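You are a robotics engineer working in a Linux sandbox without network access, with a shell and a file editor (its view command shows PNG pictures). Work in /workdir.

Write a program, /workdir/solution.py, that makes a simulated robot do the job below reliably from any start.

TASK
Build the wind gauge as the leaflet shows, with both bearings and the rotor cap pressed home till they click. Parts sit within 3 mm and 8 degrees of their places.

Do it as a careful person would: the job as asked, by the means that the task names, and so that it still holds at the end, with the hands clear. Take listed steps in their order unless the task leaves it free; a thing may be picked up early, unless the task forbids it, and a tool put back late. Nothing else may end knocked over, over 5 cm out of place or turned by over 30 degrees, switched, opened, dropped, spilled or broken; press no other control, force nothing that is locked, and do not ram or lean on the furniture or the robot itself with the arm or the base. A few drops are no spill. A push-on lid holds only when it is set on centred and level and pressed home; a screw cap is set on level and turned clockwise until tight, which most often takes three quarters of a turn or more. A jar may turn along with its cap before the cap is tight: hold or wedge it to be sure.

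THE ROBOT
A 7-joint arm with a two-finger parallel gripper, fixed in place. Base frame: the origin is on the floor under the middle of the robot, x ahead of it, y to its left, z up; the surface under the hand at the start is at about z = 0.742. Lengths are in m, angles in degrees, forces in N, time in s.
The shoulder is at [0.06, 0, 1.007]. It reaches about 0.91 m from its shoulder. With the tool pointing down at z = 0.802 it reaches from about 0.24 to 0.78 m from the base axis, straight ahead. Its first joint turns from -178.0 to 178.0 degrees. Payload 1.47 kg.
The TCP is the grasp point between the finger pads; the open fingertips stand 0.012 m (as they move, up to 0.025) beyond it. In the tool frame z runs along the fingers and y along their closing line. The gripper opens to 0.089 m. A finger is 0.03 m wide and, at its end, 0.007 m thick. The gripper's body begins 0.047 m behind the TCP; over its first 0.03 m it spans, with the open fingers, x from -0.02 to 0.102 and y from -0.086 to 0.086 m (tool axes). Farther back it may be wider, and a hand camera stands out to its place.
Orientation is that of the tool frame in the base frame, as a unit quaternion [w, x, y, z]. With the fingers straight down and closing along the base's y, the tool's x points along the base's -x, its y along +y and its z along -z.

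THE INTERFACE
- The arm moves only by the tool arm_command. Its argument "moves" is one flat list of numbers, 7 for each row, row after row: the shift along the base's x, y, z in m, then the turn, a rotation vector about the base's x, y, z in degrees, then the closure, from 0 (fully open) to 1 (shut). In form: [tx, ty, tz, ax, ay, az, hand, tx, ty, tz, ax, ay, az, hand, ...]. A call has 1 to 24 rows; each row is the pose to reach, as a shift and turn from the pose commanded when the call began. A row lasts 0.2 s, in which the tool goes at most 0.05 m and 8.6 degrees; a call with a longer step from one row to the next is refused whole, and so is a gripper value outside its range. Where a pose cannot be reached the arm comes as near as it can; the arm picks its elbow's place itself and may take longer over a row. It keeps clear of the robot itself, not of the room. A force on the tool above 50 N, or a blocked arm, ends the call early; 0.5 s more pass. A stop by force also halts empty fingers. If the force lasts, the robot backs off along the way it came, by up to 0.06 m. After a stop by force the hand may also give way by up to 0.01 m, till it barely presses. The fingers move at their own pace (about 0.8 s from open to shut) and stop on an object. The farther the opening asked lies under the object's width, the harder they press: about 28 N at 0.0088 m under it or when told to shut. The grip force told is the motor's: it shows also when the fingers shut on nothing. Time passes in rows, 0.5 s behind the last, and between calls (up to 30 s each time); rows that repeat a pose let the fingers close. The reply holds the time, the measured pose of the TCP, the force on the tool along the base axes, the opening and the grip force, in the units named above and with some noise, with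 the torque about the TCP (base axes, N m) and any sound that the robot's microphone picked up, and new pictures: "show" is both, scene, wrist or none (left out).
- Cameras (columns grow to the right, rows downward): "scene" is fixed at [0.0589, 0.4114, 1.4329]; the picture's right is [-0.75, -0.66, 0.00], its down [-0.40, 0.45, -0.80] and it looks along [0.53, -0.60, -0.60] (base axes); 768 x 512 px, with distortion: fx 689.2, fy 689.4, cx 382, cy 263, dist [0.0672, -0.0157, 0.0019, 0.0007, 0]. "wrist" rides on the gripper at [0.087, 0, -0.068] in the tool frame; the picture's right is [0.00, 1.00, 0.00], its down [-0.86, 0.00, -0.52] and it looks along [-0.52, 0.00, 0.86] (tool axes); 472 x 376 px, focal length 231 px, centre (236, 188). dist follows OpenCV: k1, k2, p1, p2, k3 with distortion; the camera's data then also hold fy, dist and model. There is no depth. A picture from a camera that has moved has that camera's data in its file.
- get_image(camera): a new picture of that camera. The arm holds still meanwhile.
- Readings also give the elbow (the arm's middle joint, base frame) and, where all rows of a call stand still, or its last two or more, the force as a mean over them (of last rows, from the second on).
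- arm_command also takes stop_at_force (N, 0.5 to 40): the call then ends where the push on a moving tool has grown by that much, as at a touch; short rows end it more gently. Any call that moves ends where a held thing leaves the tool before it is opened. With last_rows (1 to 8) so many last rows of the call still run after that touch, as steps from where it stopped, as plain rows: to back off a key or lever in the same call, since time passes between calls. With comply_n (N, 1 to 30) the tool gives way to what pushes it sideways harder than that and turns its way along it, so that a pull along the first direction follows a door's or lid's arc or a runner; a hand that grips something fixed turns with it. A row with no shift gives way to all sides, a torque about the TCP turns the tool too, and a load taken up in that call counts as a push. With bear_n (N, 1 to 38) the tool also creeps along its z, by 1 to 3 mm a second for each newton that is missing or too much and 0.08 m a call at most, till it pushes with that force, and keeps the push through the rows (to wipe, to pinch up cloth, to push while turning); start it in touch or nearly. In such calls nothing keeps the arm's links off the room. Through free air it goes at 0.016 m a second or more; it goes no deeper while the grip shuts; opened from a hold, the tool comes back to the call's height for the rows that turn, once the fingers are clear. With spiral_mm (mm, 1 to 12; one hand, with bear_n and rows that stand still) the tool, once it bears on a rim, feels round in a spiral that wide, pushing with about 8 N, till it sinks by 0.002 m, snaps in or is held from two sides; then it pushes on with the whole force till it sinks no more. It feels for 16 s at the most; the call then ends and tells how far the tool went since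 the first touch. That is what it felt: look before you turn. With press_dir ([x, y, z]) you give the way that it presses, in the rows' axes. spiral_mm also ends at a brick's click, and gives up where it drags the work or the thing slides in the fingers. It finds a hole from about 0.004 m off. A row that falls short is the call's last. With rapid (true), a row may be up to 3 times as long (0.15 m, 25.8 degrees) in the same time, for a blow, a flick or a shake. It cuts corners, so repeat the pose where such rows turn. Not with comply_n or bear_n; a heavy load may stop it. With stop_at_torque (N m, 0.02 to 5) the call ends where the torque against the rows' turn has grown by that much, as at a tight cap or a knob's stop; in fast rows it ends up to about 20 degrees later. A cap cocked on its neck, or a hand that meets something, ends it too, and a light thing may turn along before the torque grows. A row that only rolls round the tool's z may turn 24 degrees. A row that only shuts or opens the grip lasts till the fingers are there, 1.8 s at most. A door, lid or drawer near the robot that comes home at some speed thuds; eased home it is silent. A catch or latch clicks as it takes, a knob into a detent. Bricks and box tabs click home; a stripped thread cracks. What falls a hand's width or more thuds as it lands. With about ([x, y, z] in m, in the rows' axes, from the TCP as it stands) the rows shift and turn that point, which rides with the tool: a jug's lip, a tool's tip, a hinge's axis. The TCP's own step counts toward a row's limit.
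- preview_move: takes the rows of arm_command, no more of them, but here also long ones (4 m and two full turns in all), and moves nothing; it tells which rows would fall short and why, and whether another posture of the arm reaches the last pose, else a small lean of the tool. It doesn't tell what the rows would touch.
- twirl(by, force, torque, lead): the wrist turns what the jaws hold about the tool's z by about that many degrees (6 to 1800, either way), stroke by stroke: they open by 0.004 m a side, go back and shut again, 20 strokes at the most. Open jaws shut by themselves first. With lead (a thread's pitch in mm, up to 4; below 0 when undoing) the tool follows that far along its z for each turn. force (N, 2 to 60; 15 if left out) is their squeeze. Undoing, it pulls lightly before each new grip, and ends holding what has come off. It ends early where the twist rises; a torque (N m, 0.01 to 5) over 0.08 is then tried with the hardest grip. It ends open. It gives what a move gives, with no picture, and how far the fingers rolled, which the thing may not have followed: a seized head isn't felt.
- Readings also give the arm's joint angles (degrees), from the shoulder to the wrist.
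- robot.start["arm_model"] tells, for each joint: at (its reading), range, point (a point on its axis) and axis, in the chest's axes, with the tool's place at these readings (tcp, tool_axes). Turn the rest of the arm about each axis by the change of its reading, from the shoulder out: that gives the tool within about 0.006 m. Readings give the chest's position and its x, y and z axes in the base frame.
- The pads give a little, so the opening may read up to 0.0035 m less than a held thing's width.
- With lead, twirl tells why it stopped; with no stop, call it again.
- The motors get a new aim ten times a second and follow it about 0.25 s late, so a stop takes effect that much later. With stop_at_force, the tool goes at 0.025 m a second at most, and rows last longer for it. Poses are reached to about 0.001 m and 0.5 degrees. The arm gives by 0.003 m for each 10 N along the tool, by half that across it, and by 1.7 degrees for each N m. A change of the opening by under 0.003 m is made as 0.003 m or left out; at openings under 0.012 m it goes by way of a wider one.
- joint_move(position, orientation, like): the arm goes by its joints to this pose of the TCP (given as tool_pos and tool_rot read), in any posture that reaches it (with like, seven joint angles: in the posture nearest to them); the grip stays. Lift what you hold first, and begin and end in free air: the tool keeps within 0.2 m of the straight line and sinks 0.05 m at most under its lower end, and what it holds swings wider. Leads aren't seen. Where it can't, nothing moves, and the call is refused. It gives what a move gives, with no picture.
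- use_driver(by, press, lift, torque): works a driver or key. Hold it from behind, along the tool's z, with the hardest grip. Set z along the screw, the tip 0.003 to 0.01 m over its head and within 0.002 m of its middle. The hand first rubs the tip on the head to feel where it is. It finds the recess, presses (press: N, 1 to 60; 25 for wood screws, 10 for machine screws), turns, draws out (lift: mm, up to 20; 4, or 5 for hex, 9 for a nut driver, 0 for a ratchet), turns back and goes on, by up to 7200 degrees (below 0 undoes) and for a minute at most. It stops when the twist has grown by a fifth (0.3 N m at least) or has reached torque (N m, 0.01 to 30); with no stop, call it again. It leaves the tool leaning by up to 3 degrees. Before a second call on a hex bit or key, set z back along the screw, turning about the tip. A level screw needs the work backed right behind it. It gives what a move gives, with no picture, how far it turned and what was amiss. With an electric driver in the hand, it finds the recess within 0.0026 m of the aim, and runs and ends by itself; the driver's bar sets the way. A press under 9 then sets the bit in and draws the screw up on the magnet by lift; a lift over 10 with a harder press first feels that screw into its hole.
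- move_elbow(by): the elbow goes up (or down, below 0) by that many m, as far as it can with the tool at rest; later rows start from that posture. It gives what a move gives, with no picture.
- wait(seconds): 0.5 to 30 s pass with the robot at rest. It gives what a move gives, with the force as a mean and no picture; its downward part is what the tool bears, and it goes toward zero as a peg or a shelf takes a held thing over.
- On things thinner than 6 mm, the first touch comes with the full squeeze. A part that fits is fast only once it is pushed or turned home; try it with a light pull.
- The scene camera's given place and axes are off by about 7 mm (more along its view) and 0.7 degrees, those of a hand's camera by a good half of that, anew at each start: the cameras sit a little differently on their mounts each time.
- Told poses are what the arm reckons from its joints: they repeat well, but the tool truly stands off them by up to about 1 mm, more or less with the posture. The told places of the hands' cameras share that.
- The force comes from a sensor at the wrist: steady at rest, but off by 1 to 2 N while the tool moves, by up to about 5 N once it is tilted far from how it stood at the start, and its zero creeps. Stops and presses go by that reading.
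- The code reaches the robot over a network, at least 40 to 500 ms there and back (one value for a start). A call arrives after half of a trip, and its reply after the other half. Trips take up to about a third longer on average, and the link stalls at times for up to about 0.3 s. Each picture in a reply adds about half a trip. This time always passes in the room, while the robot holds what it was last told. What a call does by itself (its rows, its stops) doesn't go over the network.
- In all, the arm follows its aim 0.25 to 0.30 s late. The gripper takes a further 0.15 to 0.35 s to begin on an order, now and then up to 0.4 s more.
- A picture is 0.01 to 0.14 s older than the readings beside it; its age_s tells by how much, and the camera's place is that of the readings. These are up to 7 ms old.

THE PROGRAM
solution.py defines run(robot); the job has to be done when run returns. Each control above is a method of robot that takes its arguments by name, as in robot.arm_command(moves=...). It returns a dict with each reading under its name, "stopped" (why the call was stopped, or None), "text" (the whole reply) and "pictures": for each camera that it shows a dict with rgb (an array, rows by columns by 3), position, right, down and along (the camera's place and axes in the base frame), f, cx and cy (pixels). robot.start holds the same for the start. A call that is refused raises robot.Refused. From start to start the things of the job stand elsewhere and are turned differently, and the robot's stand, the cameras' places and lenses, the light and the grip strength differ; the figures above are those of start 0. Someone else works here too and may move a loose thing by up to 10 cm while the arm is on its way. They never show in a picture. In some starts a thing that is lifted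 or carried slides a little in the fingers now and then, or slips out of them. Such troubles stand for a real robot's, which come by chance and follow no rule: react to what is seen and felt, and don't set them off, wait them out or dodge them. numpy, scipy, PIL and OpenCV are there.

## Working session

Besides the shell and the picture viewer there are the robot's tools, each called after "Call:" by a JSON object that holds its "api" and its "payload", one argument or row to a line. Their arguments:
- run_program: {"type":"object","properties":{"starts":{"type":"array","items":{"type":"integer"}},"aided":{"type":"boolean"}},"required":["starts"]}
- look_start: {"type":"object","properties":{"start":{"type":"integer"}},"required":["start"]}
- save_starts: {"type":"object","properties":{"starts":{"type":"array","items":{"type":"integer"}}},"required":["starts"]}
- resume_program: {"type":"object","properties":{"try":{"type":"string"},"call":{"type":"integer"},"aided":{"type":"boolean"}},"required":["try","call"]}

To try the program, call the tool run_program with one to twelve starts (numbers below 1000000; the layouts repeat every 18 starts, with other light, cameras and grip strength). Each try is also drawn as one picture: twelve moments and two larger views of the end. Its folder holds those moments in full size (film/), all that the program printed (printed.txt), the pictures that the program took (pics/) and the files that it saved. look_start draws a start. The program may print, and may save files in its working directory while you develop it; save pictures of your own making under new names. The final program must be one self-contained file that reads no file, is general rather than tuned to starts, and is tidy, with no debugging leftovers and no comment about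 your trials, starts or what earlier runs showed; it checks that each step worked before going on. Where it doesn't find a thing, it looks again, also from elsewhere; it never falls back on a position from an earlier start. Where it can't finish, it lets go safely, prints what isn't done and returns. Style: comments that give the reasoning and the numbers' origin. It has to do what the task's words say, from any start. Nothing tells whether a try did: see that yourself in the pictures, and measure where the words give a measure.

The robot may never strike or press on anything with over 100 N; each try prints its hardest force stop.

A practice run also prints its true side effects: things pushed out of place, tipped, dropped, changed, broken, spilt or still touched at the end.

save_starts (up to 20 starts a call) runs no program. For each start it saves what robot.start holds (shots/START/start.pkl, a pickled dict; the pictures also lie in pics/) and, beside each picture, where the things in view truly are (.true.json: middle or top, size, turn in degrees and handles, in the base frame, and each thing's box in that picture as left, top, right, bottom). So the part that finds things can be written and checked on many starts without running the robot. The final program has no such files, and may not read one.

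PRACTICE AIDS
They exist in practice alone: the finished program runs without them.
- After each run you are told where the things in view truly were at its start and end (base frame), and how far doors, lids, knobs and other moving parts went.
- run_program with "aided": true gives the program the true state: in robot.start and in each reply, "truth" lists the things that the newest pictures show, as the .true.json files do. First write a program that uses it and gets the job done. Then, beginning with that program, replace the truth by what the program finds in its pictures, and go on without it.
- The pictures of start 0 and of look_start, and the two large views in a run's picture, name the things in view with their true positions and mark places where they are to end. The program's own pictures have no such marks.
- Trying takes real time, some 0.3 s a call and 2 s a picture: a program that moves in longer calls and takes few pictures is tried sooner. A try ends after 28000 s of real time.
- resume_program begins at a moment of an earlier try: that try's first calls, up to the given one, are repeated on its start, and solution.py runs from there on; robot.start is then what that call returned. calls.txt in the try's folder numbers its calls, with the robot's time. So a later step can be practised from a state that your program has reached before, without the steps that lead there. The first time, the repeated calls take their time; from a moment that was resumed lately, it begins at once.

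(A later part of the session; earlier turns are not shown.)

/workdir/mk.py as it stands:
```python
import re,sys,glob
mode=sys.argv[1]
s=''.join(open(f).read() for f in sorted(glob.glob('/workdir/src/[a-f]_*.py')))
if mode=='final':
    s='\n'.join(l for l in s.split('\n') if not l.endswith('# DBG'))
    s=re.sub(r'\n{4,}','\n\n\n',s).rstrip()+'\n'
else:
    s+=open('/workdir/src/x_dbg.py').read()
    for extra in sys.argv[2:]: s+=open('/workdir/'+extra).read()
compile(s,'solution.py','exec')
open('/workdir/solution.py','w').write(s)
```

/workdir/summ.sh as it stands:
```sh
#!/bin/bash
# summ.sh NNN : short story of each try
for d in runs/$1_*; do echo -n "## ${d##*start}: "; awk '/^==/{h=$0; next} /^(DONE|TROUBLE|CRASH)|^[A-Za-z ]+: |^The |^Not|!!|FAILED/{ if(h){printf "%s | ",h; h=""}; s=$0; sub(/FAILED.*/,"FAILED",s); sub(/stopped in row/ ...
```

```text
                                                                                                                                                                                                                                                                                                                                                                                                                                                                                                                                                                                                                                                                                                                                                                                                                                                                                                                                                                                                                                                                                                                                                                                                                                                                                                                                                                                                                                                                                                                                                                                       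                                                                                                                                                                                                                                                                                                                                                                                                                                                                                                                                                                                                                                                                                                                                                                                                                                                                                                                                                                                                           .

start 339: the program ran to its end; ended at 987 s after 578 calls; force stops 0; side effects: none; picture: runs/048_start339/film.png
truly, at the start (base frame, m): wind gauge arm middle [0.681, -0.121, 0.786], turned -93.0 degrees; rotor hub middle [0.726, 0.247, 0.78], turned -93.0 degrees; wind scoop middle [0.753, 0.155, 0.765], turned -93.0 degrees; wind scoop middle [0.678, 0.159, 0.765], turned -93.0 degrees; wind scoop middle [0.603, 0.163, 0.765], turned -93.0 degrees; wind vane middle [0.698, -0.402, 0.772], turned -88.0 degrees; tail fin middle [0.623, -0.387, 0.78], turned -88.0 degrees; sealed bearing middle [0.552, -0.369, 0.751], turned -88.0 degrees; sealed bearing middle [0.554, -0.444, 0.751], turned -88.0 degrees; rotor cap middle [0.626, 0.253, 0.752], turned -93.0 degrees
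truly, at the end (base frame, m): wind gauge arm middle [0.681, -0.121, 0.786], turned -93.0 degrees; rotor hub middle [0.686, -0.011, 0.847], turned -92.0 degrees; wind scoop middle [0.692, -0.061, 0.864], turned -92.0 degrees; wind scoop middle [0.64, 0.009, 0.864], turned 148.0 degrees; wind scoop middle [0.727, 0.019, 0.864], turned 28.0 degrees; wind vane middle [0.674, -0.234, 0.84], turned -93.0 degrees; tail fin middle [0.671, -0.305, 0.881], turned -93.0 degrees; sealed bearing middle [0.675, -0.231, 0.834], turned -88.0 degrees; rotor cap middle [0.686, -0.011, 0.878], turned -164.0 degrees
                                                                                                                                                                                                                                                                                                                                                                                                                                                                                                                                                                                                                                                                                                                                                                                                                                                                                                                                                                                                                                                                                                                                                                                                                                                                                                                                                                                                                                                                                                                                                                                                                                                                                                                                                                                                                                                               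                                                                                                                                                                                                                                                                                                                                                                                                                                                                                                                                                                                                                                                                                                                                   .

start 340: the program ran to its end; ended at 921 s after 538 calls; force stops 0; side effects: none; picture: runs/048_start340/film.png
truly, at the start (base frame, m): wind gauge arm middle [0.661, 0.148, 0.786], turned -81.0 degrees; rotor hub middle [0.626, 0.517, 0.779], turned -81.0 degrees; wind scoop middle [0.673, 0.433, 0.765], turned -81.0 degrees; wind scoop middle [0.599, 0.421, 0.765], turned -81.0 degrees; wind scoop middle [0.525, 0.409, 0.765], turned -81.0 degrees; wind vane middle [0.758, -0.146, 0.772], turned -76.0 degrees; tail fin middle [0.682, -0.148, 0.779], turned -76.0 degrees; sealed bearing middle [0.609, -0.145, 0.751], turned -76.0 degrees; sealed bearing middle [0.627, -0.218, 0.751], turned -76.0 degrees; rotor cap middle [0.527, 0.501, 0.752], turned -81.0 degrees; vane parts tray middle [0.691, -0.166, 0.757], turned -76.0 degrees
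truly, at the end (base frame, m): wind gauge arm middle [0.661, 0.148, 0.786], turned -81.0 degrees; rotor hub middle [0.643, 0.257, 0.846], turned -80.0 degrees; wind scoop middle [0.659, 0.209, 0.863], turned -80.0 degrees; wind scoop middle [0.594, 0.267, 0.863], turned 160.0 degrees; wind scoop middle [0.677, 0.294, 0.863], turned 40.0 degrees; wind vane middle [0.679, 0.037, 0.839], turned -81.0 degrees; tail fin middle [0.69, -0.034, 0.88], turned -80.0 degrees; sealed bearing middle [0.678, 0.039, 0.834], turned -57.0 degrees; rotor cap middle [0.643, 0.257, 0.877], turned -146.0 degrees
                                                                                                                                                                                                                                                                                                                                                                                                                                                                                                                                                                                                                                                                                                                                                                                                                                                                                                                                                                                                                                                                                                                                                                                                                                                                                                                                                                                                                                                                                                                                                                                                                                                                                                                                                                                                                                                                     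                                                                                                                                                                                                                                                                                                                                                                                                                                                                                                                                                                                                                                                                                                                             .

start 341: the program ran to its end; ended at 948 s after 542 calls; force stops 0; side effects: none; picture: runs/048_start341/film.png
truly, at the start (base frame, m): wind gauge arm middle [0.656, -0.186, 0.786], turned -104.0 degrees; rotor hub middle [0.768, 0.167, 0.779], turned -104.0 degrees; wind scoop middle [0.778, 0.071, 0.765], turned -104.0 degrees; wind scoop middle [0.706, 0.089, 0.765], turned -104.0 degrees; wind scoop middle [0.633, 0.107, 0.765], turned -104.0 degrees; wind vane middle [0.618, -0.497, 0.772], turned -98.0 degrees; tail fin middle [0.547, -0.469, 0.779], turned -99.0 degrees; sealed bearing middle [0.481, -0.439, 0.751], turned -99.0 degrees; sealed bearing middle [0.469, -0.513, 0.751], turned -99.0 degrees; rotor cap middle [0.671, 0.191, 0.752], turned -104.0 degrees
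truly, at the end (base frame, m): wind gauge arm middle [0.656, -0.186, 0.786], turned -104.0 degrees; rotor hub middle [0.683, -0.079, 0.846], turned -105.0 degrees; wind scoop middle [0.676, -0.13, 0.863], turned -105.0 degrees; wind scoop middle [0.642, -0.049, 0.863], turned 135.0 degrees; wind scoop middle [0.729, -0.059, 0.863], turned 15.0 degrees; wind vane middle [0.629, -0.296, 0.839], turned -103.0 degrees; tail fin middle [0.613, -0.366, 0.88], turned -103.0 degrees; sealed bearing middle [0.63, -0.293, 0.834], turned -89.0 degrees; rotor cap middle [0.683, -0.079, 0.877], turned -173.0 degrees
                                                                                                                                                                                                                                                                                                                                                                                                                                                                                                                                                                                                                                                                                                                                                                                                                                                                                                                                                                                                                                                                                                                                                                                                                                                                                                                                                                                                                                                                                                                                                                                                                                                                                                                                                                                                                                                         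                                                                                                                                                                                                                                                                                                                                                                                                                                                                                                                                                                                                                                                                                                                                         .

start 342: the program ran to its end; ended at 1360 s after 683 calls; force stops 0; side effects: none; picture: runs/048_start342/film.png
truly, at the start (base frame, m): wind gauge arm middle [0.643, -0.187, 0.793], turned -95.0 degrees; rotor hub middle [0.701, 0.179, 0.787], turned -95.0 degrees; wind scoop middle [0.726, 0.086, 0.772], turned -95.0 degrees; wind scoop middle [0.651, 0.093, 0.772], turned -95.0 degrees; wind scoop middle [0.576, 0.099, 0.772], turned -95.0 degrees; wind vane middle [0.629, -0.489, 0.779], turned -91.0 degrees; tail fin middle [0.554, -0.471, 0.787], turned -91.0 degrees; sealed bearing middle [0.485, -0.449, 0.758], turned -91.0 degrees; sealed bearing middle [0.484, -0.524, 0.758], turned -91.0 degrees; rotor cap middle [0.602, 0.188, 0.759], turned -95.0 degrees; vane parts tray middle [0.559, -0.491, 0.764], turned -91.0 degrees
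truly, at the end (base frame, m): wind gauge arm middle [0.643, -0.187, 0.793], turned -95.0 degrees; rotor hub middle [0.653, -0.077, 0.854], turned -97.0 degrees; wind scoop middle [0.654, -0.128, 0.87], turned -97.0 degrees; wind scoop middle [0.609, -0.053, 0.87], turned 143.0 degrees; wind scoop middle [0.696, -0.052, 0.87], turned 23.0 degrees; wind vane middle [0.633, -0.299, 0.847], turned -95.0 degrees; tail fin middle [0.626, -0.371, 0.888], turned -95.0 degrees; sealed bearing middle [0.633, -0.296, 0.841], turned -97.0 degrees; rotor cap middle [0.653, -0.077, 0.885], turned 179.0 degrees
                                                                                                                                                                                                                                                                                                                                                                                                                                                                                                                                                                                                                                                                                                                                                                                                                                                                                                                                                                                                                                                                                                                                                                                                                                                                                                                                                                                                                                                                                                                                                                                                                                                                                                                                                                                                                                                               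                                                                                                                                                                                                                                                                                                                                                                                                                                                                                                                                                                                                                                                                                                                                   .

start 343: the program ran to its end; ended at 928 s after 532 calls; force stops 0; side effects: none; picture: runs/048_start343/film.png
truly, at the start (base frame, m): wind gauge arm middle [0.649, -0.178, 0.795], turned -98.0 degrees; rotor hub middle [0.723, 0.185, 0.789], turned -98.0 degrees; wind scoop middle [0.743, 0.091, 0.774], turned -98.0 degrees; wind scoop middle [0.669, 0.101, 0.774], turned -98.0 degrees; wind scoop middle [0.595, 0.111, 0.774], turned -98.0 degrees; wind vane middle [0.633, -0.457, 0.781], turned -90.0 degrees; tail fin middle [0.558, -0.439, 0.789], turned -91.0 degrees; sealed bearing middle [0.488, -0.418, 0.76], turned -91.0 degrees; sealed bearing middle [0.487, -0.493, 0.76], turned -91.0 degrees; rotor cap middle [0.624, 0.198, 0.761], turned -98.0 degrees
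truly, at the end (base frame, m): wind gauge arm middle [0.649, -0.178, 0.795], turned -98.0 degrees; rotor hub middle [0.664, -0.069, 0.856], turned -95.0 degrees; wind scoop middle [0.666, -0.12, 0.872], turned -95.0 degrees; wind scoop middle [0.618, -0.047, 0.872], turned 145.0 degrees; wind scoop middle [0.706, -0.042, 0.872], turned 25.0 degrees; wind vane middle [0.634, -0.29, 0.849], turned -97.0 degrees; tail fin middle [0.626, -0.361, 0.89], turned -96.0 degrees; sealed bearing middle [0.635, -0.287, 0.843], turned -87.0 degrees; sealed bearing middle [0.664, -0.069, 0.843], turned -63.0 degrees; rotor cap middle [0.664, -0.069, 0.887], turned -175.0 degrees
                                                                                                                                                                                                                                                                                                                                                                                                                                                                                                                                                                                                                                                                                                                                                                                                                                                                                                                                                                                                                                                                                                                                                                                                                                                                                                                                                                                                                                                                                                                                                                                                                                                                                                                                                                                          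                                                                                                                                                                                                                                                                                                                                                                                                                                                                                                                                                                                                                                                                                                                                                                                                        .

start 344: the program ran to its end; ended at 1034 s after 525 calls; force stops 0; side effects: none; picture: runs/048_start344/film.png
truly, at the start (base frame, m): wind gauge arm middle [0.648, -0.085, 0.786], turned -92.0 degrees; rotor hub middle [0.685, 0.284, 0.78], turned -92.0 degrees; wind scoop middle [0.715, 0.192, 0.765], turned -92.0 degrees; wind scoop middle [0.64, 0.195, 0.765], turned -92.0 degrees; wind scoop middle [0.565, 0.197, 0.765], turned -92.0 degrees; wind vane middle [0.683, -0.423, 0.772], turned -98.0 degrees; tail fin middle [0.611, -0.396, 0.78], turned -98.0 degrees; sealed bearing middle [0.544, -0.367, 0.751], turned -98.0 degrees; sealed bearing middle [0.534, -0.442, 0.751], turned -98.0 degrees; rotor cap middle [0.585, 0.287, 0.752], turned -92.0 degrees
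truly, at the end (base frame, m): wind gauge arm middle [0.648, -0.085, 0.786], turned -92.0 degrees; rotor hub middle [0.651, 0.025, 0.847], turned -94.0 degrees; wind scoop middle [0.655, -0.025, 0.864], turned -94.0 degrees; wind scoop middle [0.606, 0.047, 0.864], turned 146.0 degrees; wind scoop middle [0.693, 0.054, 0.864], turned 26.0 degrees; wind vane middle [0.644, -0.198, 0.84], turned -91.0 degrees; tail fin middle [0.643, -0.269, 0.881], turned -91.0 degrees; sealed bearing middle [0.644, -0.195, 0.834], turned -79.0 degrees; rotor cap middle [0.651, 0.025, 0.878], turned -164.0 degrees
                                                                                                                                                                                                                                                                                                                                                                                                                                                                                                                                                                                                                                                                                                                                                                                                                                                                                                                                                                                                                                                                                                                                                                                                                                                                                                                                                                                                                                                                                                                                                                                                                                                                                                                                                                                                                                                                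                                                                                                                                                                                                                                                                                                                                                                                                                                                                                                                                                                                                                                                                                                                                  .

start 345: the program ran to its end; ended at 985 s after 536 calls; force stops 0; side effects: none; picture: runs/048_start345/film.png
truly, at the start (base frame, m): wind gauge arm middle [0.656, -0.17, 0.794], turned -92.0 degrees; rotor hub middle [0.691, 0.199, 0.788], turned -92.0 degrees; wind scoop middle [0.721, 0.107, 0.773], turned -92.0 degrees; wind scoop middle [0.646, 0.109, 0.773], turned -92.0 degrees; wind scoop middle [0.571, 0.111, 0.773], turned -92.0 degrees; wind vane middle [0.681, -0.471, 0.78], turned -96.0 degrees; tail fin middle [0.608, -0.446, 0.788], turned -96.0 degrees; sealed bearing middle [0.541, -0.418, 0.759], turned -96.0 degrees; sealed bearing middle [0.533, -0.493, 0.759], turned -96.0 degrees; rotor cap middle [0.591, 0.202, 0.76], turned -92.0 degrees
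truly, at the end (base frame, m): wind gauge arm middle [0.656, -0.17, 0.794], turned -92.0 degrees; rotor hub middle [0.658, -0.061, 0.855], turned -92.0 degrees; wind scoop middle [0.664, -0.111, 0.872], turned -92.0 degrees; wind scoop middle [0.612, -0.041, 0.872], turned 148.0 degrees; wind scoop middle [0.699, -0.03, 0.872], turned 28.0 degrees; wind vane middle [0.652, -0.283, 0.848], turned -91.0 degrees; tail fin middle [0.651, -0.355, 0.889], turned -91.0 degrees; sealed bearing middle [0.652, -0.28, 0.842], turned -96.0 degrees; sealed bearing middle [0.659, -0.06, 0.842], turned -70.0 degrees; rotor cap middle [0.658, -0.061, 0.886], turned -177.0 degrees
                                                                                                                                                                                                                                                                                                                                                                                                                                                                                                                                                                                                                                                                                                                                                                                                                                                                                                                                                                                                                                                                                                                                                                                                                                                                                                                                                                                                                                                                                                                                                                                                                                                                                                                                                                                           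                                                                                                                                                                                                                                                                                                                                                                                                                                                                                                                                                                                                                                                                                                                                                                                                       .

start 346: the program ran to its end; ended at 890 s after 530 calls; force stops 0; side effects: none; picture: runs/048_start346/film.png
truly, at the start (base frame, m): wind gauge arm middle [0.682, -0.003, 0.789], turned -88.0 degrees; rotor hub middle [0.695, 0.368, 0.782], turned -88.0 degrees; wind scoop middle [0.73, 0.278, 0.768], turned -88.0 degrees; wind scoop middle [0.655, 0.276, 0.768], turned -88.0 degrees; wind scoop middle [0.58, 0.273, 0.768], turned -88.0 degrees; wind vane middle [0.725, -0.288, 0.774], turned -91.0 degrees; tail fin middle [0.651, -0.269, 0.782], turned -91.0 degrees; sealed bearing middle [0.581, -0.248, 0.754], turned -91.0 degrees; sealed bearing middle [0.58, -0.323, 0.754], turned -91.0 degrees; rotor cap middle [0.595, 0.365, 0.755], turned -88.0 degrees
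truly, at the end (base frame, m): wind gauge arm middle [0.682, -0.003, 0.789], turned -88.0 degrees; rotor hub middle [0.678, 0.107, 0.849], turned -89.0 degrees; wind scoop middle [0.686, 0.057, 0.866], turned -89.0 degrees; wind scoop middle [0.631, 0.125, 0.866], turned 151.0 degrees; wind scoop middle [0.717, 0.139, 0.866], turned 31.0 degrees; wind vane middle [0.685, -0.115, 0.842], turned -88.0 degrees; tail fin middle [0.687, -0.187, 0.883], turned -89.0 degrees; sealed bearing middle [0.685, -0.113, 0.837], turned -75.0 degrees; rotor cap middle [0.678, 0.107, 0.88], turned -160.0 degrees
                                                                                                                                                                                                                                                                                                                                                                                                                                                                                                                                                                                                                                                                                                                                                                                                                                                                                                                                                                                                                                                                                                                                                                                                                                                                                                                                                                                                                                                                                                                                                                                                                                                                                                                                                                                                                                                                 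                                                                                                                                                                                                                                                                                                                                                                                                                                                                                                                                                                                                                                                                                                                                 .

start 347: the program ran to its end; ended at 924 s after 534 calls; force stops 0; side effects: none; picture: runs/048_start347/film.png
truly, at the start (base frame, m): wind gauge arm middle [0.709, -0.061, 0.789], turned -87.0 degrees; rotor hub middle [0.714, 0.31, 0.783], turned -87.0 degrees; wind scoop middle [0.751, 0.221, 0.768], turned -87.0 degrees; wind scoop middle [0.676, 0.217, 0.768], turned -87.0 degrees; wind scoop middle [0.601, 0.213, 0.768], turned -87.0 degrees; wind vane middle [0.746, -0.347, 0.775], turned -93.0 degrees; tail fin middle [0.673, -0.326, 0.783], turned -93.0 degrees; sealed bearing middle [0.604, -0.302, 0.754], turned -93.0 degrees; sealed bearing middle [0.6, -0.377, 0.754], turned -93.0 degrees; rotor cap middle [0.614, 0.304, 0.755], turned -87.0 degrees; vane parts tray middle [0.676, -0.346, 0.76], turned -93.0 degrees
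truly, at the end (base frame, m): wind gauge arm middle [0.709, -0.061, 0.789], turned -87.0 degrees; rotor hub middle [0.703, 0.049, 0.85], turned -86.0 degrees; wind scoop middle [0.714, 0.0, 0.866], turned -85.0 degrees; wind scoop middle [0.655, 0.064, 0.866], turned 154.0 degrees; wind scoop middle [0.74, 0.083, 0.866], turned 34.0 degrees; wind vane middle [0.715, -0.174, 0.843], turned -88.0 degrees; tail fin middle [0.717, -0.245, 0.884], turned -88.0 degrees; sealed bearing middle [0.715, -0.171, 0.837], turned -78.0 degrees; rotor cap middle [0.703, 0.049, 0.881], turned -157.0 degrees
                                                                                                                                                                                                                                                                                                                                                                                                                                                                                                                                                                                                                                                                                                                                                                                                                                                                                                                                                                                                                                                                                                                                                                                                                                                                                                                                                                                                                                                                                                                                                                                                                                                                                                                                                                                                                                                                    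                                                                                                                                                                                                                                                                                                                                                                                                                                                                                                                                                                                                                                                                                                                              .
```

```bash
cd /workdir && python3 mk.py final && cmp solution.py final_v4.py && echo same; grep -c DBG solution.py; awk 'length>120' solution.py | wc -l; wc -l solution.py; ./summ.sh 048 | head -80
```

```text
same
0
0
1702 solution.py
## 336: == fin 790.1 | DONE 933.8 | 
## 337: == fin 840.2 | DONE 1005.7 | 
## 338: == rotor bearing 77.8 |  FAILED | == vane bearing 213.1 | vane bearing: the bearing is not where it was. | == vane 823.6 | vane: the vane is out of reach. | == fin 1095.9 | DONE 1260.1 | 
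## 339: == rotor bearing 72.2 |  !! 97.8 [0.5529, -0.3699, 0.7813] 0.0481 None row 1: force | rotor bearing: a move was stopped: row 1: force | == third scoop 521.5 |  FAILED | == fin 818.8 | DONE 987.3 | 
## 340: == fin 753.3 | DONE 920.5 | 
## 341: == fin 779.5 | DONE 947.7 | 
## 342: == rotor bearing 75.1 |  !! 114.3 [0.5476, -0.3091, 0.895] 0.0 thud row 5: the held thing left the tool; the commanded pose is now the measured one [] | rotor bearing: the part slipped out of the fingers. |  !! 339.2 [0.4632, -0.1699, 0.8946] 0.0 thud row 2: the held thing left the tool; the commanded pose is now the measured one [] | rotor bearing: the part slipped out of the fingers. | == fin 1208.7 | DONE 1359.6 | 
## 343: == fin 794.4 | DONE 928.1 | 
## 344: == fin 860.2 | DONE 1033.8 | 
## 345: == fin 811.2 | DONE 985.4 | 
## 346: == fin 749.6 | DONE 890.0 | 
## 347: == fin 766.6 | DONE 924.1 | 
```

```bash
cd /workdir && ls -d runs/*048* 2>/dev/null | head -20; cat summ.sh; cat story.sh
```

```text
runs/048_start336
runs/048_start337
runs/048_start338
runs/048_start339
runs/048_start340
runs/048_start341
runs/048_start342
runs/048_start343
runs/048_start344
runs/048_start345
runs/048_start346
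runs/048_start347
#!/bin/bash
# summ.sh NNN : short story of each try
for d in runs/$1_*; do echo -n "## ${d##*start}: "; awk '/^==/{h=$0; next} /^(DONE|TROUBLE|CRASH)|^[A-Za-z ]+: |^The |^Not|!!|FAILED/{ if(h){printf "%s | ",h; h=""}; s=$0; sub(/FAILED.*/,"FAILED",s); sub(/stopped in row/,"row",s); sub(/the force on the tool changed.*/,"force",s); gsub(/ +/," ",s); printf "%s | ",substr(s,1,170)} END{print ""}' $d/printed.txt; done
#!/bin/bash
# story.sh file : the recovery lines only
grep -v '^      D' $1 | grep -E '^==|fallen|  turn|^  tilt|^[A-Za-z ]+: |!!|FAILED|SHORT|press|DONE|TROUBLE|CRASH|Error|line [0-9]' | sed -E 's/ +/ /g; s/.*(press .*)/ \1/; s/\(the readings.*//; s/None stopped in row.*asked.*/touch/; s/(FAILED|SHORT).*(\[[^]]*\]F\[[^]]*\])$/\1 \2/; s/fallen \[([0-9.]+)(, [0-9.]+)?[^]]*\]/f\1\2/g; s/ -?0\.0$//; /thud None/d' | cut -c1-${2:-200} | tr '\n' '|' | sed 's/|==/\n==/g; s/| f/\n f/g'; echo
```

Call:
{"api": "run_program", "payload": {
  "starts": [348,349,350,351,352,353,354,355,356,357,358,359],
  "aided": false
}}

```text
start 348: the program ran to its end; ended at 899 s after 509 calls; force stops 0; side effects: none; picture: runs/049_start348/film.png
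truly, at the start (base frame, m): wind gauge arm middle [0.666, -0.008, 0.787], turned -89.0 degrees; rotor hub middle [0.686, 0.362, 0.78], turned -89.0 degrees; wind scoop middle [0.72, 0.272, 0.766], turned -89.0 degrees; wind scoop middle [0.645, 0.271, 0.766], turned -89.0 degrees; wind scoop middle [0.57, 0.27, 0.766], turned -89.0 degrees; wind vane middle [0.703, -0.345, 0.772], turned -97.0 degrees; tail fin middle [0.631, -0.319, 0.78], turned -97.0 degrees; sealed bearing middle [0.564, -0.29, 0.752], turned -97.0 degrees; sealed bearing middle [0.555, -0.364, 0.752], turned -97.0 degrees; rotor cap middle [0.586, 0.361, 0.753], turned -89.0 degrees
truly, at the end (base frame, m): wind gauge arm middle [0.666, -0.008, 0.787], turned -89.0 degrees; rotor hub middle [0.664, 0.102, 0.847], turned -91.0 degrees; wind scoop middle [0.671, 0.052, 0.864], turned -91.0 degrees; wind scoop middle [0.618, 0.122, 0.864], turned 149.0 degrees; wind scoop middle [0.704, 0.133, 0.864], turned 29.0 degrees; wind vane middle [0.667, -0.121, 0.84], turned -89.0 degrees; tail fin middle [0.668, -0.192, 0.881], turned -89.0 degrees; sealed bearing middle [0.667, -0.118, 0.835], turned -79.0 degrees; rotor cap middle [0.664, 0.102, 0.878], turned -159.0 degrees
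All parts of the wind gauge are in place.

start 349: the program ran to its end; ended at 1096 s after 515 calls; force stops 0; side effects: none; picture: runs/049_start349/film.png
truly, at the start (base frame, m): wind gauge arm middle [0.661, 0.004, 0.793], turned -93.0 degrees; rotor hub middle [0.705, 0.372, 0.786], turned -93.0 degrees; wind scoop middle [0.733, 0.28, 0.772], turned -93.0 degrees; wind scoop middle [0.658, 0.284, 0.772], turned -93.0 degrees; wind scoop middle [0.583, 0.288, 0.772], turned -93.0 degrees; wind vane middle [0.69, -0.329, 0.779], turned -104.0 degrees; tail fin middle [0.622, -0.295, 0.787], turned -104.0 degrees; sealed bearing middle [0.559, -0.258, 0.758], turned -104.0 degrees; sealed bearing middle [0.541, -0.331, 0.758], turned -104.0 degrees; rotor cap middle [0.605, 0.378, 0.759], turned -93.0 degrees; vane parts tray middle [0.622, -0.315, 0.764], turned -104.0 degrees
truly, at the end (base frame, m): wind gauge arm middle [0.661, 0.004, 0.793], turned -93.0 degrees; rotor hub middle [0.666, 0.114, 0.853], turned -95.0 degrees; wind scoop middle [0.67, 0.064, 0.87], turned -95.0 degrees; wind scoop middle [0.621, 0.136, 0.87], turned 145.0 degrees; wind scoop middle [0.708, 0.142, 0.87], turned 25.0 degrees; wind vane middle [0.656, -0.109, 0.846], turned -92.0 degrees; tail fin middle [0.654, -0.18, 0.887], turned -91.0 degrees; sealed bearing middle [0.656, -0.106, 0.841], turned -87.0 degrees; rotor cap middle [0.666, 0.114, 0.885], turned -166.0 degrees
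All parts of the wind gauge are in place.

start 350: the program ran to its end; ended at 972 s after 516 calls; force stops 0; side effects: none; picture: runs/049_start350/film.png
truly, at the start (base frame, m): wind gauge arm middle [0.692, 0.028, 0.791], turned -82.0 degrees; rotor hub middle [0.663, 0.398, 0.784], turned -82.0 degrees; wind scoop middle [0.708, 0.312, 0.77], turned -82.0 degrees; wind scoop middle [0.634, 0.302, 0.77], turned -82.0 degrees; wind scoop middle [0.56, 0.291, 0.77], turned -82.0 degrees; wind vane middle [0.775, -0.247, 0.776], turned -84.0 degrees; tail fin middle [0.699, -0.237, 0.784], turned -85.0 degrees; sealed bearing middle [0.628, -0.224, 0.756], turned -85.0 degrees; sealed bearing middle [0.635, -0.299, 0.756], turned -85.0 degrees; rotor cap middle [0.564, 0.383, 0.757], turned -82.0 degrees; vane parts tray middle [0.706, -0.257, 0.762], turned -85.0 degrees
truly, at the end (base frame, m): wind gauge arm middle [0.692, 0.028, 0.791], turned -82.0 degrees; rotor hub middle [0.676, 0.137, 0.851], turned -80.0 degrees; wind scoop middle [0.692, 0.089, 0.868], turned -80.0 degrees; wind scoop middle [0.626, 0.146, 0.868], turned 160.0 degrees; wind scoop middle [0.709, 0.175, 0.868], turned 40.0 degrees; wind vane middle [0.709, -0.084, 0.844], turned -81.0 degrees; tail fin middle [0.72, -0.154, 0.885], turned -81.0 degrees; sealed bearing middle [0.708, -0.081, 0.839], turned -72.0 degrees; rotor cap middle [0.676, 0.137, 0.882], turned -152.0 degrees
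All parts of the wind gauge are in place.

start 351: the program ran to its end; ended at 1119 s after 647 calls; force stops 0; side effects: none; picture: runs/049_start351/film.png
truly, at the start (base frame, m): wind gauge arm middle [0.636, -0.283, 0.785], turned -99.0 degrees; rotor hub middle [0.721, 0.078, 0.778], turned -99.0 degrees; wind scoop middle [0.738, -0.017, 0.764], turned -99.0 degrees; wind scoop middle [0.664, -0.005, 0.764], turned -99.0 degrees; wind scoop middle [0.59, 0.007, 0.764], turned -99.0 degrees; wind vane middle [0.618, -0.568, 0.771], turned -101.0 degrees; tail fin middle [0.548, -0.537, 0.778], turned -101.0 degrees; sealed bearing middle [0.484, -0.504, 0.75], turned -101.0 degrees; sealed bearing middle [0.469, -0.577, 0.75], turned -101.0 degrees; rotor cap middle [0.622, 0.094, 0.751], turned -99.0 degrees; vane parts tray middle [0.549, -0.558, 0.756], turned -101.0 degrees
truly, at the end (base frame, m): wind gauge arm middle [0.636, -0.283, 0.785], turned -99.0 degrees; rotor hub middle [0.654, -0.175, 0.845], turned -98.0 degrees; wind scoop middle [0.654, -0.225, 0.862], turned -98.0 degrees; wind scoop middle [0.61, -0.15, 0.862], turned 142.0 degrees; wind scoop middle [0.697, -0.149, 0.862], turned 22.0 degrees; wind vane middle [0.618, -0.395, 0.838], turned -100.0 degrees; tail fin middle [0.606, -0.465, 0.879], turned -100.0 degrees; sealed bearing middle [0.618, -0.392, 0.833], turned 18.0 degrees; rotor cap middle [0.654, -0.175, 0.876], turned 175.0 degrees
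vane bearing: the part slipped out of the fingers.
All parts of the wind gauge are in place.

start 352: the program ran to its end; ended at 863 s after 530 calls; force stops 0; side effects: none; picture: runs/049_start352/film.png
truly, at the start (base frame, m): wind gauge arm middle [0.658, -0.046, 0.784], turned -98.0 degrees; rotor hub middle [0.733, 0.317, 0.778], turned -98.0 degrees; wind scoop middle [0.753, 0.222, 0.763], turned -98.0 degrees; wind scoop middle [0.679, 0.233, 0.763], turned -98.0 degrees; wind scoop middle [0.604, 0.243, 0.763], turned -98.0 degrees; wind vane middle [0.661, -0.369, 0.77], turned -107.0 degrees; tail fin middle [0.594, -0.331, 0.778], turned -107.0 degrees; sealed bearing middle [0.533, -0.292, 0.749], turned -107.0 degrees; sealed bearing middle [0.512, -0.364, 0.749], turned -107.0 degrees; rotor cap middle [0.634, 0.331, 0.75], turned -98.0 degrees
truly, at the end (base frame, m): wind gauge arm middle [0.658, -0.046, 0.784], turned -98.0 degrees; rotor hub middle [0.673, 0.063, 0.845], turned -95.0 degrees; wind scoop middle [0.676, 0.012, 0.862], turned -95.0 degrees; wind scoop middle [0.628, 0.085, 0.862], turned 145.0 degrees; wind scoop middle [0.715, 0.091, 0.862], turned 25.0 degrees; wind vane middle [0.643, -0.158, 0.838], turned -97.0 degrees; tail fin middle [0.633, -0.229, 0.879], turned -97.0 degrees; sealed bearing middle [0.643, -0.155, 0.832], turned -91.0 degrees; rotor cap middle [0.673, 0.063, 0.876], turned -166.0 degrees
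All parts of the wind gauge are in place.

start 353: the program ran to its end; ended at 1056 s after 524 calls; force stops 0; side effects: none; picture: runs/049_start353/film.png
truly, at the start (base frame, m): wind gauge arm middle [0.649, -0.116, 0.783], turned -94.0 degrees; rotor hub middle [0.696, 0.252, 0.777], turned -94.0 degrees; wind scoop middle [0.723, 0.159, 0.762], turned -94.0 degrees; wind scoop middle [0.648, 0.164, 0.762], turned -94.0 degrees; wind scoop middle [0.574, 0.168, 0.762], turned -94.0 degrees; wind vane middle [0.67, -0.396, 0.769], turned -90.0 degrees; tail fin middle [0.595, -0.379, 0.777], turned -90.0 degrees; sealed bearing middle [0.525, -0.359, 0.748], turned -90.0 degrees; sealed bearing middle [0.525, -0.434, 0.748], turned -90.0 degrees; rotor cap middle [0.597, 0.258, 0.749], turned -94.0 degrees; vane parts tray middle [0.6, -0.399, 0.754], turned -90.0 degrees
truly, at the end (base frame, m): wind gauge arm middle [0.649, -0.116, 0.783], turned -94.0 degrees; rotor hub middle [0.655, -0.006, 0.844], turned -94.0 degrees; wind scoop middle [0.659, -0.057, 0.86], turned -94.0 degrees; wind scoop middle [0.61, 0.016, 0.86], turned 145.0 degrees; wind scoop middle [0.697, 0.022, 0.86], turned 26.0 degrees; wind vane middle [0.642, -0.229, 0.836], turned -93.0 degrees; tail fin middle [0.638, -0.3, 0.878], turned -93.0 degrees; sealed bearing middle [0.642, -0.226, 0.831], turned -89.0 degrees; rotor cap middle [0.655, -0.006, 0.875], turned -165.0 degrees
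All parts of the wind gauge are in place.

start 354: the program ran to its end; ended at 1065 s after 534 calls; force stops 0; side effects: none; picture: runs/049_start354/film.png
truly, at the start (base frame, m): wind gauge arm middle [0.684, 0.003, 0.796], turned -91.0 degrees; rotor hub middle [0.714, 0.373, 0.789], turned -91.0 degrees; wind scoop middle [0.745, 0.282, 0.775], turned -91.0 degrees; wind scoop middle [0.67, 0.283, 0.775], turned -91.0 degrees; wind scoop middle [0.595, 0.284, 0.775], turned -91.0 degrees; wind vane middle [0.687, -0.279, 0.782], turned -78.0 degrees; tail fin middle [0.61, -0.277, 0.789], turned -78.0 degrees; sealed bearing middle [0.538, -0.271, 0.761], turned -78.0 degrees; sealed bearing middle [0.553, -0.345, 0.761], turned -78.0 degrees; rotor cap middle [0.614, 0.374, 0.762], turned -91.0 degrees
truly, at the end (base frame, m): wind gauge arm middle [0.684, 0.003, 0.796], turned -91.0 degrees; rotor hub middle [0.685, 0.113, 0.856], turned -89.0 degrees; wind scoop middle [0.694, 0.063, 0.873], turned -89.0 degrees; wind scoop middle [0.638, 0.131, 0.873], turned 151.0 degrees; wind scoop middle [0.724, 0.146, 0.873], turned 31.0 degrees; wind vane middle [0.682, -0.109, 0.849], turned -91.0 degrees; tail fin middle [0.681, -0.181, 0.89], turned -91.0 degrees; sealed bearing middle [0.682, -0.107, 0.844], turned -69.0 degrees; rotor cap middle [0.685, 0.113, 0.887], turned -159.0 degrees
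All parts of the wind gauge are in place.

start 355: the program ran to its end; ended at 981 s after 524 calls; force stops 0; side effects: none; picture: runs/049_start355/film.png
truly, at the start (base frame, m): wind gauge arm middle [0.701, 0.07, 0.78], turned -75.0 degrees; rotor hub middle [0.631, 0.434, 0.773], turned -75.0 degrees; wind scoop middle [0.686, 0.355, 0.759], turned -75.0 degrees; wind scoop middle [0.613, 0.336, 0.759], turned -75.0 degrees; wind scoop middle [0.541, 0.317, 0.759], turned -75.0 degrees; wind vane middle [0.8, -0.206, 0.766], turned -82.0 degrees; tail fin middle [0.724, -0.199, 0.774], turned -82.0 degrees; sealed bearing middle [0.652, -0.19, 0.745], turned -82.0 degrees; sealed bearing middle [0.663, -0.264, 0.745], turned -82.0 degrees; rotor cap middle [0.534, 0.409, 0.746], turned -75.0 degrees; rotor parts tray middle [0.601, 0.354, 0.751], turned -75.0 degrees
truly, at the end (base frame, m): wind gauge arm middle [0.701, 0.07, 0.78], turned -75.0 degrees; rotor hub middle [0.673, 0.176, 0.84], turned -75.0 degrees; wind scoop middle [0.693, 0.13, 0.857], turned -75.0 degrees; wind scoop middle [0.622, 0.182, 0.857], turned 165.0 degrees; wind scoop middle [0.703, 0.217, 0.857], turned 45.0 degrees; wind vane middle [0.729, -0.039, 0.833], turned -75.0 degrees; tail fin middle [0.748, -0.108, 0.875], turned -75.0 degrees; sealed bearing middle [0.728, -0.036, 0.828], turned -63.0 degrees; rotor cap middle [0.673, 0.176, 0.872], turned -152.0 degrees
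All parts of the wind gauge are in place.

start 356: the program ran to its end; ended at 928 s after 559 calls; force stops 0; side effects: none; picture: runs/049_start356/film.png
truly, at the start (base frame, m): wind gauge arm middle [0.687, -0.178, 0.791], turned -95.0 degrees; rotor hub middle [0.743, 0.189, 0.784], turned -95.0 degrees; wind scoop middle [0.768, 0.096, 0.77], turned -95.0 degrees; wind scoop middle [0.693, 0.102, 0.77], turned -95.0 degrees; wind scoop middle [0.618, 0.108, 0.77], turned -95.0 degrees; wind vane middle [0.686, -0.503, 0.777], turned -111.0 degrees; tail fin middle [0.623, -0.459, 0.784], turned -112.0 degrees; sealed bearing middle [0.565, -0.415, 0.756], turned -112.0 degrees; sealed bearing middle [0.538, -0.485, 0.756], turned -112.0 degrees; rotor cap middle [0.643, 0.197, 0.757], turned -95.0 degrees; vane parts tray middle [0.62, -0.48, 0.762], turned -112.0 degrees
truly, at the end (base frame, m): wind gauge arm middle [0.687, -0.178, 0.791], turned -95.0 degrees; rotor hub middle [0.696, -0.068, 0.851], turned -95.0 degrees; wind scoop middle [0.699, -0.119, 0.868], turned -94.0 degrees; wind scoop middle [0.65, -0.046, 0.868], turned 145.0 degrees; wind scoop middle [0.738, -0.04, 0.868], turned 25.0 degrees; wind vane middle [0.677, -0.29, 0.844], turned -94.0 degrees; tail fin middle [0.672, -0.362, 0.885], turned -94.0 degrees; sealed bearing middle [0.677, -0.287, 0.839], turned -97.0 degrees; sealed bearing middle [0.696, -0.068, 0.839], turned -72.0 degrees; rotor cap middle [0.696, -0.068, 0.882], turned -180.0 degrees
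All parts of the wind gauge are in place.

start 357: the program ran to its end; ended at 1267 s after 666 calls; force stops 0; side effects: none; picture: runs/049_start357/film.png
truly, at the start (base frame, m): wind gauge arm middle [0.681, -0.121, 0.778], turned -93.0 degrees; rotor hub middle [0.726, 0.247, 0.771], turned -93.0 degrees; wind scoop middle [0.753, 0.155, 0.757], turned -93.0 degrees; wind scoop middle [0.678, 0.159, 0.757], turned -93.0 degrees; wind scoop middle [0.603, 0.163, 0.757], turned -93.0 degrees; wind vane middle [0.698, -0.402, 0.764], turned -88.0 degrees; tail fin middle [0.623, -0.387, 0.771], turned -88.0 degrees; sealed bearing middle [0.552, -0.369, 0.743], turned -88.0 degrees; sealed bearing middle [0.554, -0.444, 0.743], turned -88.0 degrees; rotor cap middle [0.626, 0.253, 0.744], turned -93.0 degrees; vane parts tray middle [0.628, -0.407, 0.749], turned -88.0 degrees
truly, at the end (base frame, m): wind gauge arm middle [0.681, -0.121, 0.778], turned -93.0 degrees; rotor hub middle [0.686, -0.011, 0.838], turned -94.0 degrees; wind scoop middle [0.69, -0.062, 0.855], turned -94.0 degrees; wind scoop middle [0.641, 0.01, 0.855], turned 146.0 degrees; wind scoop middle [0.728, 0.018, 0.855], turned 26.0 degrees; wind vane middle [0.675, -0.234, 0.831], turned -93.0 degrees; tail fin middle [0.671, -0.305, 0.872], turned -93.0 degrees; sealed bearing middle [0.675, -0.231, 0.826], turned -87.0 degrees; rotor cap middle [0.686, -0.011, 0.869], turned -166.0 degrees
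rotor bearing: the part slipped out of the fingers.
Picking up the bearing: the part slipped out of the fingers.
All parts of the wind gauge are in place.

start 358: the program ran to its end; ended at 913 s after 540 calls; force stops 0; side effects: none; picture: runs/049_start358/film.png
truly, at the start (base frame, m): wind gauge arm middle [0.661, 0.148, 0.789], turned -81.0 degrees; rotor hub middle [0.626, 0.517, 0.782], turned -81.0 degrees; wind scoop middle [0.673, 0.433, 0.768], turned -81.0 degrees; wind scoop middle [0.599, 0.421, 0.768], turned -81.0 degrees; wind scoop middle [0.525, 0.409, 0.768], turned -81.0 degrees; wind vane middle [0.758, -0.146, 0.774], turned -76.0 degrees; tail fin middle [0.682, -0.148, 0.782], turned -76.0 degrees; sealed bearing middle [0.609, -0.145, 0.754], turned -76.0 degrees; sealed bearing middle [0.627, -0.218, 0.754], turned -76.0 degrees; rotor cap middle [0.527, 0.501, 0.755], turned -81.0 degrees
truly, at the end (base frame, m): wind gauge arm middle [0.661, 0.148, 0.789], turned -81.0 degrees; rotor hub middle [0.643, 0.256, 0.849], turned -82.0 degrees; wind scoop middle [0.657, 0.208, 0.866], turned -82.0 degrees; wind scoop middle [0.594, 0.268, 0.866], turned 158.0 degrees; wind scoop middle [0.678, 0.293, 0.866], turned 38.0 degrees; wind vane middle [0.679, 0.037, 0.842], turned -81.0 degrees; tail fin middle [0.69, -0.034, 0.883], turned -81.0 degrees; sealed bearing middle [0.678, 0.039, 0.837], turned -56.0 degrees; rotor cap middle [0.643, 0.256, 0.88], turned -148.0 degrees
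All parts of the wind gauge are in place.

start 359: the program ran to its end; ended at 925 s after 529 calls; force stops 0; side effects: none; picture: runs/049_start359/film.png
truly, at the start (base frame, m): wind gauge arm middle [0.656, -0.187, 0.792], turned -104.0 degrees; rotor hub middle [0.768, 0.167, 0.785], turned -104.0 degrees; wind scoop middle [0.778, 0.071, 0.771], turned -104.0 degrees; wind scoop middle [0.706, 0.089, 0.771], turned -104.0 degrees; wind scoop middle [0.633, 0.106, 0.771], turned -104.0 degrees; wind vane middle [0.618, -0.497, 0.778], turned -98.0 degrees; tail fin middle [0.547, -0.469, 0.785], turned -99.0 degrees; sealed bearing middle [0.48, -0.439, 0.757], turned -99.0 degrees; sealed bearing middle [0.469, -0.513, 0.757], turned -99.0 degrees; rotor cap middle [0.671, 0.191, 0.758], turned -104.0 degrees; vane parts tray middle [0.549, -0.49, 0.763], turned -99.0 degrees
truly, at the end (base frame, m): wind gauge arm middle [0.656, -0.187, 0.792], turned -104.0 degrees; rotor hub middle [0.683, -0.08, 0.852], turned -106.0 degrees; wind scoop middle [0.676, -0.13, 0.869], turned -106.0 degrees; wind scoop middle [0.642, -0.049, 0.869], turned 134.0 degrees; wind scoop middle [0.729, -0.061, 0.869], turned 14.0 degrees; wind vane middle [0.629, -0.296, 0.845], turned -104.0 degrees; tail fin middle [0.612, -0.365, 0.887], turned -104.0 degrees; sealed bearing middle [0.63, -0.293, 0.84], turned -84.0 degrees; rotor cap middle [0.683, -0.08, 0.883], turned -174.0 degrees
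rotor bearing: a move was stopped: stopped in row 1: the force on the tool changed by as much as was asked; the commanded pose now lies on the row's line, as far along as the tool got.
All parts of the wind gauge are in place.
```

View /workdir/runs/049_start359/film.png

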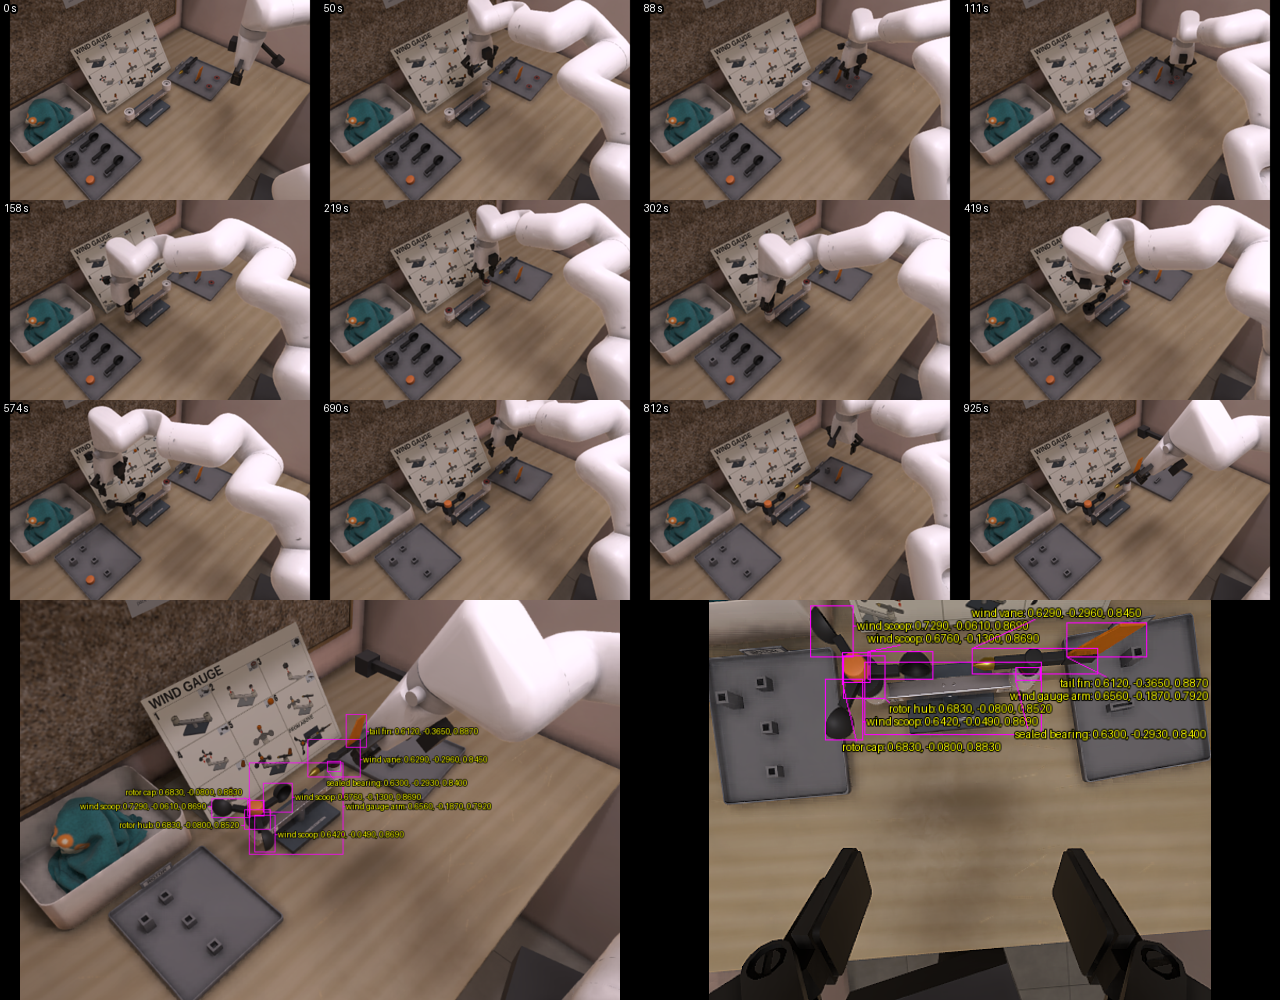

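```bash
cd /workdir; head -90 runs/049_start359/calls.txt | cut -c1-200; ls runs/049_start359/pics | head -30
```

```text
1 1.2 s arm_command
2 4.8 s joint_move
3 5.7 s arm_command
4 6.5 s arm_command
5 9.1 s arm_command
6 9.9 s arm_command
7 13.0 s arm_command
8 14.6 s arm_command
9 33.2 s arm_command
10 34.0 s arm_command
11 37.1 s arm_command
12 38.0 s arm_command
13 38.8 s arm_command
14 39.7 s arm_command
15 42.4 s arm_command
16 43.2 s arm_command
17 44.1 s arm_command
18 45.0 s arm_command
19 50.1 s arm_command
20 51.0 s arm_command
21 51.8 s arm_command
22 52.7 s arm_command
23 55.7 s arm_command
24 56.6 s arm_command
25 57.4 s arm_command
26 58.4 s arm_command
27 61.0 s arm_command
28 61.8 s arm_command
29 62.7 s arm_command
30 63.6 s arm_command
31 67.1 s arm_command
32 67.9 s arm_command
33 74.9 s arm_command
34 77.6 s joint_move
35 78.6 s arm_command
36 79.5 s arm_command
37 81.2 s arm_command
38 82.0 s arm_command
39 84.4 s arm_command
40 85.8 s arm_command
41 87.8 s arm_command
42 88.8 s arm_command
43 91.2 s arm_command
44 93.1 s arm_command
45 95.3 s arm_command
46 98.0 s arm_command
47 99.2 s arm_command
48 100.1 s arm_command
49 101.8 s arm_command
50 102.7 s arm_command
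51 104.8 s arm_command
52 106.1 s arm_command
53 107.9 s arm_command
54 108.8 s arm_command
55 111.2 s arm_command
56 113.0 s arm_command
57 113.9 s arm_command
58 114.8 s arm_command
59 116.7 s arm_command
60 118.7 s arm_command
61 119.9 s arm_command
62 123.2 s arm_command
63 124.0 s arm_command
64 124.8 s arm_command
65 126.0 s arm_command
66 126.9 s arm_command
67 128.0 s arm_command
68 129.4 s arm_command
69 130.7 s arm_command
70 131.9 s arm_command
71 133.2 s arm_command
72 134.4 s arm_command
73 135.6 s arm_command
74 136.9 s arm_command
75 138.1 s arm_command
76 140.0 s arm_command
77 141.4 s arm_command
78 143.5 s arm_command
79 144.5 s arm_command
80 146.9 s arm_command
81 147.8 s arm_command
82 150.3 s arm_command
83 151.2 s arm_command
84 153.8 s arm_command
85 155.4 s arm_command
86 157.1 s arm_command
87 158.4 s arm_command
88 159.7 s arm_command
89 160.9 s arm_command
90 162.2 s arm_command
000_scene.json
000_scene.png
000_wrist.json
000_wrist.png
005_wrist.json
005_wrist.png
007_wrist.json
007_wrist.png
010_wrist.json
010_wrist.png
013_wrist.json
013_wrist.png
016_wrist.json
016_wrist.png
021_wrist.json
021_wrist.png
027_wrist.json
027_wrist.png
032_wrist.json
032_wrist.png
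037_wrist.json
037_wrist.png
041_wrist.json
041_wrist.png
046_wrist.json
046_wrist.png
049_wrist.json
049_wrist.png
054_wrist.json
054_wrist.png
```

```bash
cd /workdir && cat pics.py | head -30; python3 - <<'E'
from PIL import Image
d='runs/049_start359/pics/'
ims=[Image.open(d+'%03d_wrist.png'%n) for n in (37,41,46,49,54)]
W=Image.new('RGB',(472*3,376*2))
for i,m in enumerate(ims): W.paste(m,(472*(i%3),376*(i//3)))
W.save('v/stop359.png')
E
```

```text
exec(open('dev.py').read())
run='runs/'+sys.argv[1]
ns=sorted(int(os.path.basename(f).split('_')[0]) for f in glob.glob(run+'/pics/*_wrist.json'))
if len(sys.argv)==2 or sys.argv[2]=='l':
    lo=int(sys.argv[3]) if len(sys.argv)>3 else 0; hi=int(sys.argv[4]) if len(sys.argv)>4 else 9999
    print(' '.join(f"{n}:{','.join(str(int(round(x*100))) for x in loadview(run,n).tool[:3,3])}" for n in ns if lo<=n<=hi))
else:
    sheet([plain(loadview(run,int(n)),1,0.6,False) for n in sys.argv[2:]],min(3,len(sys.argv)-2))
```

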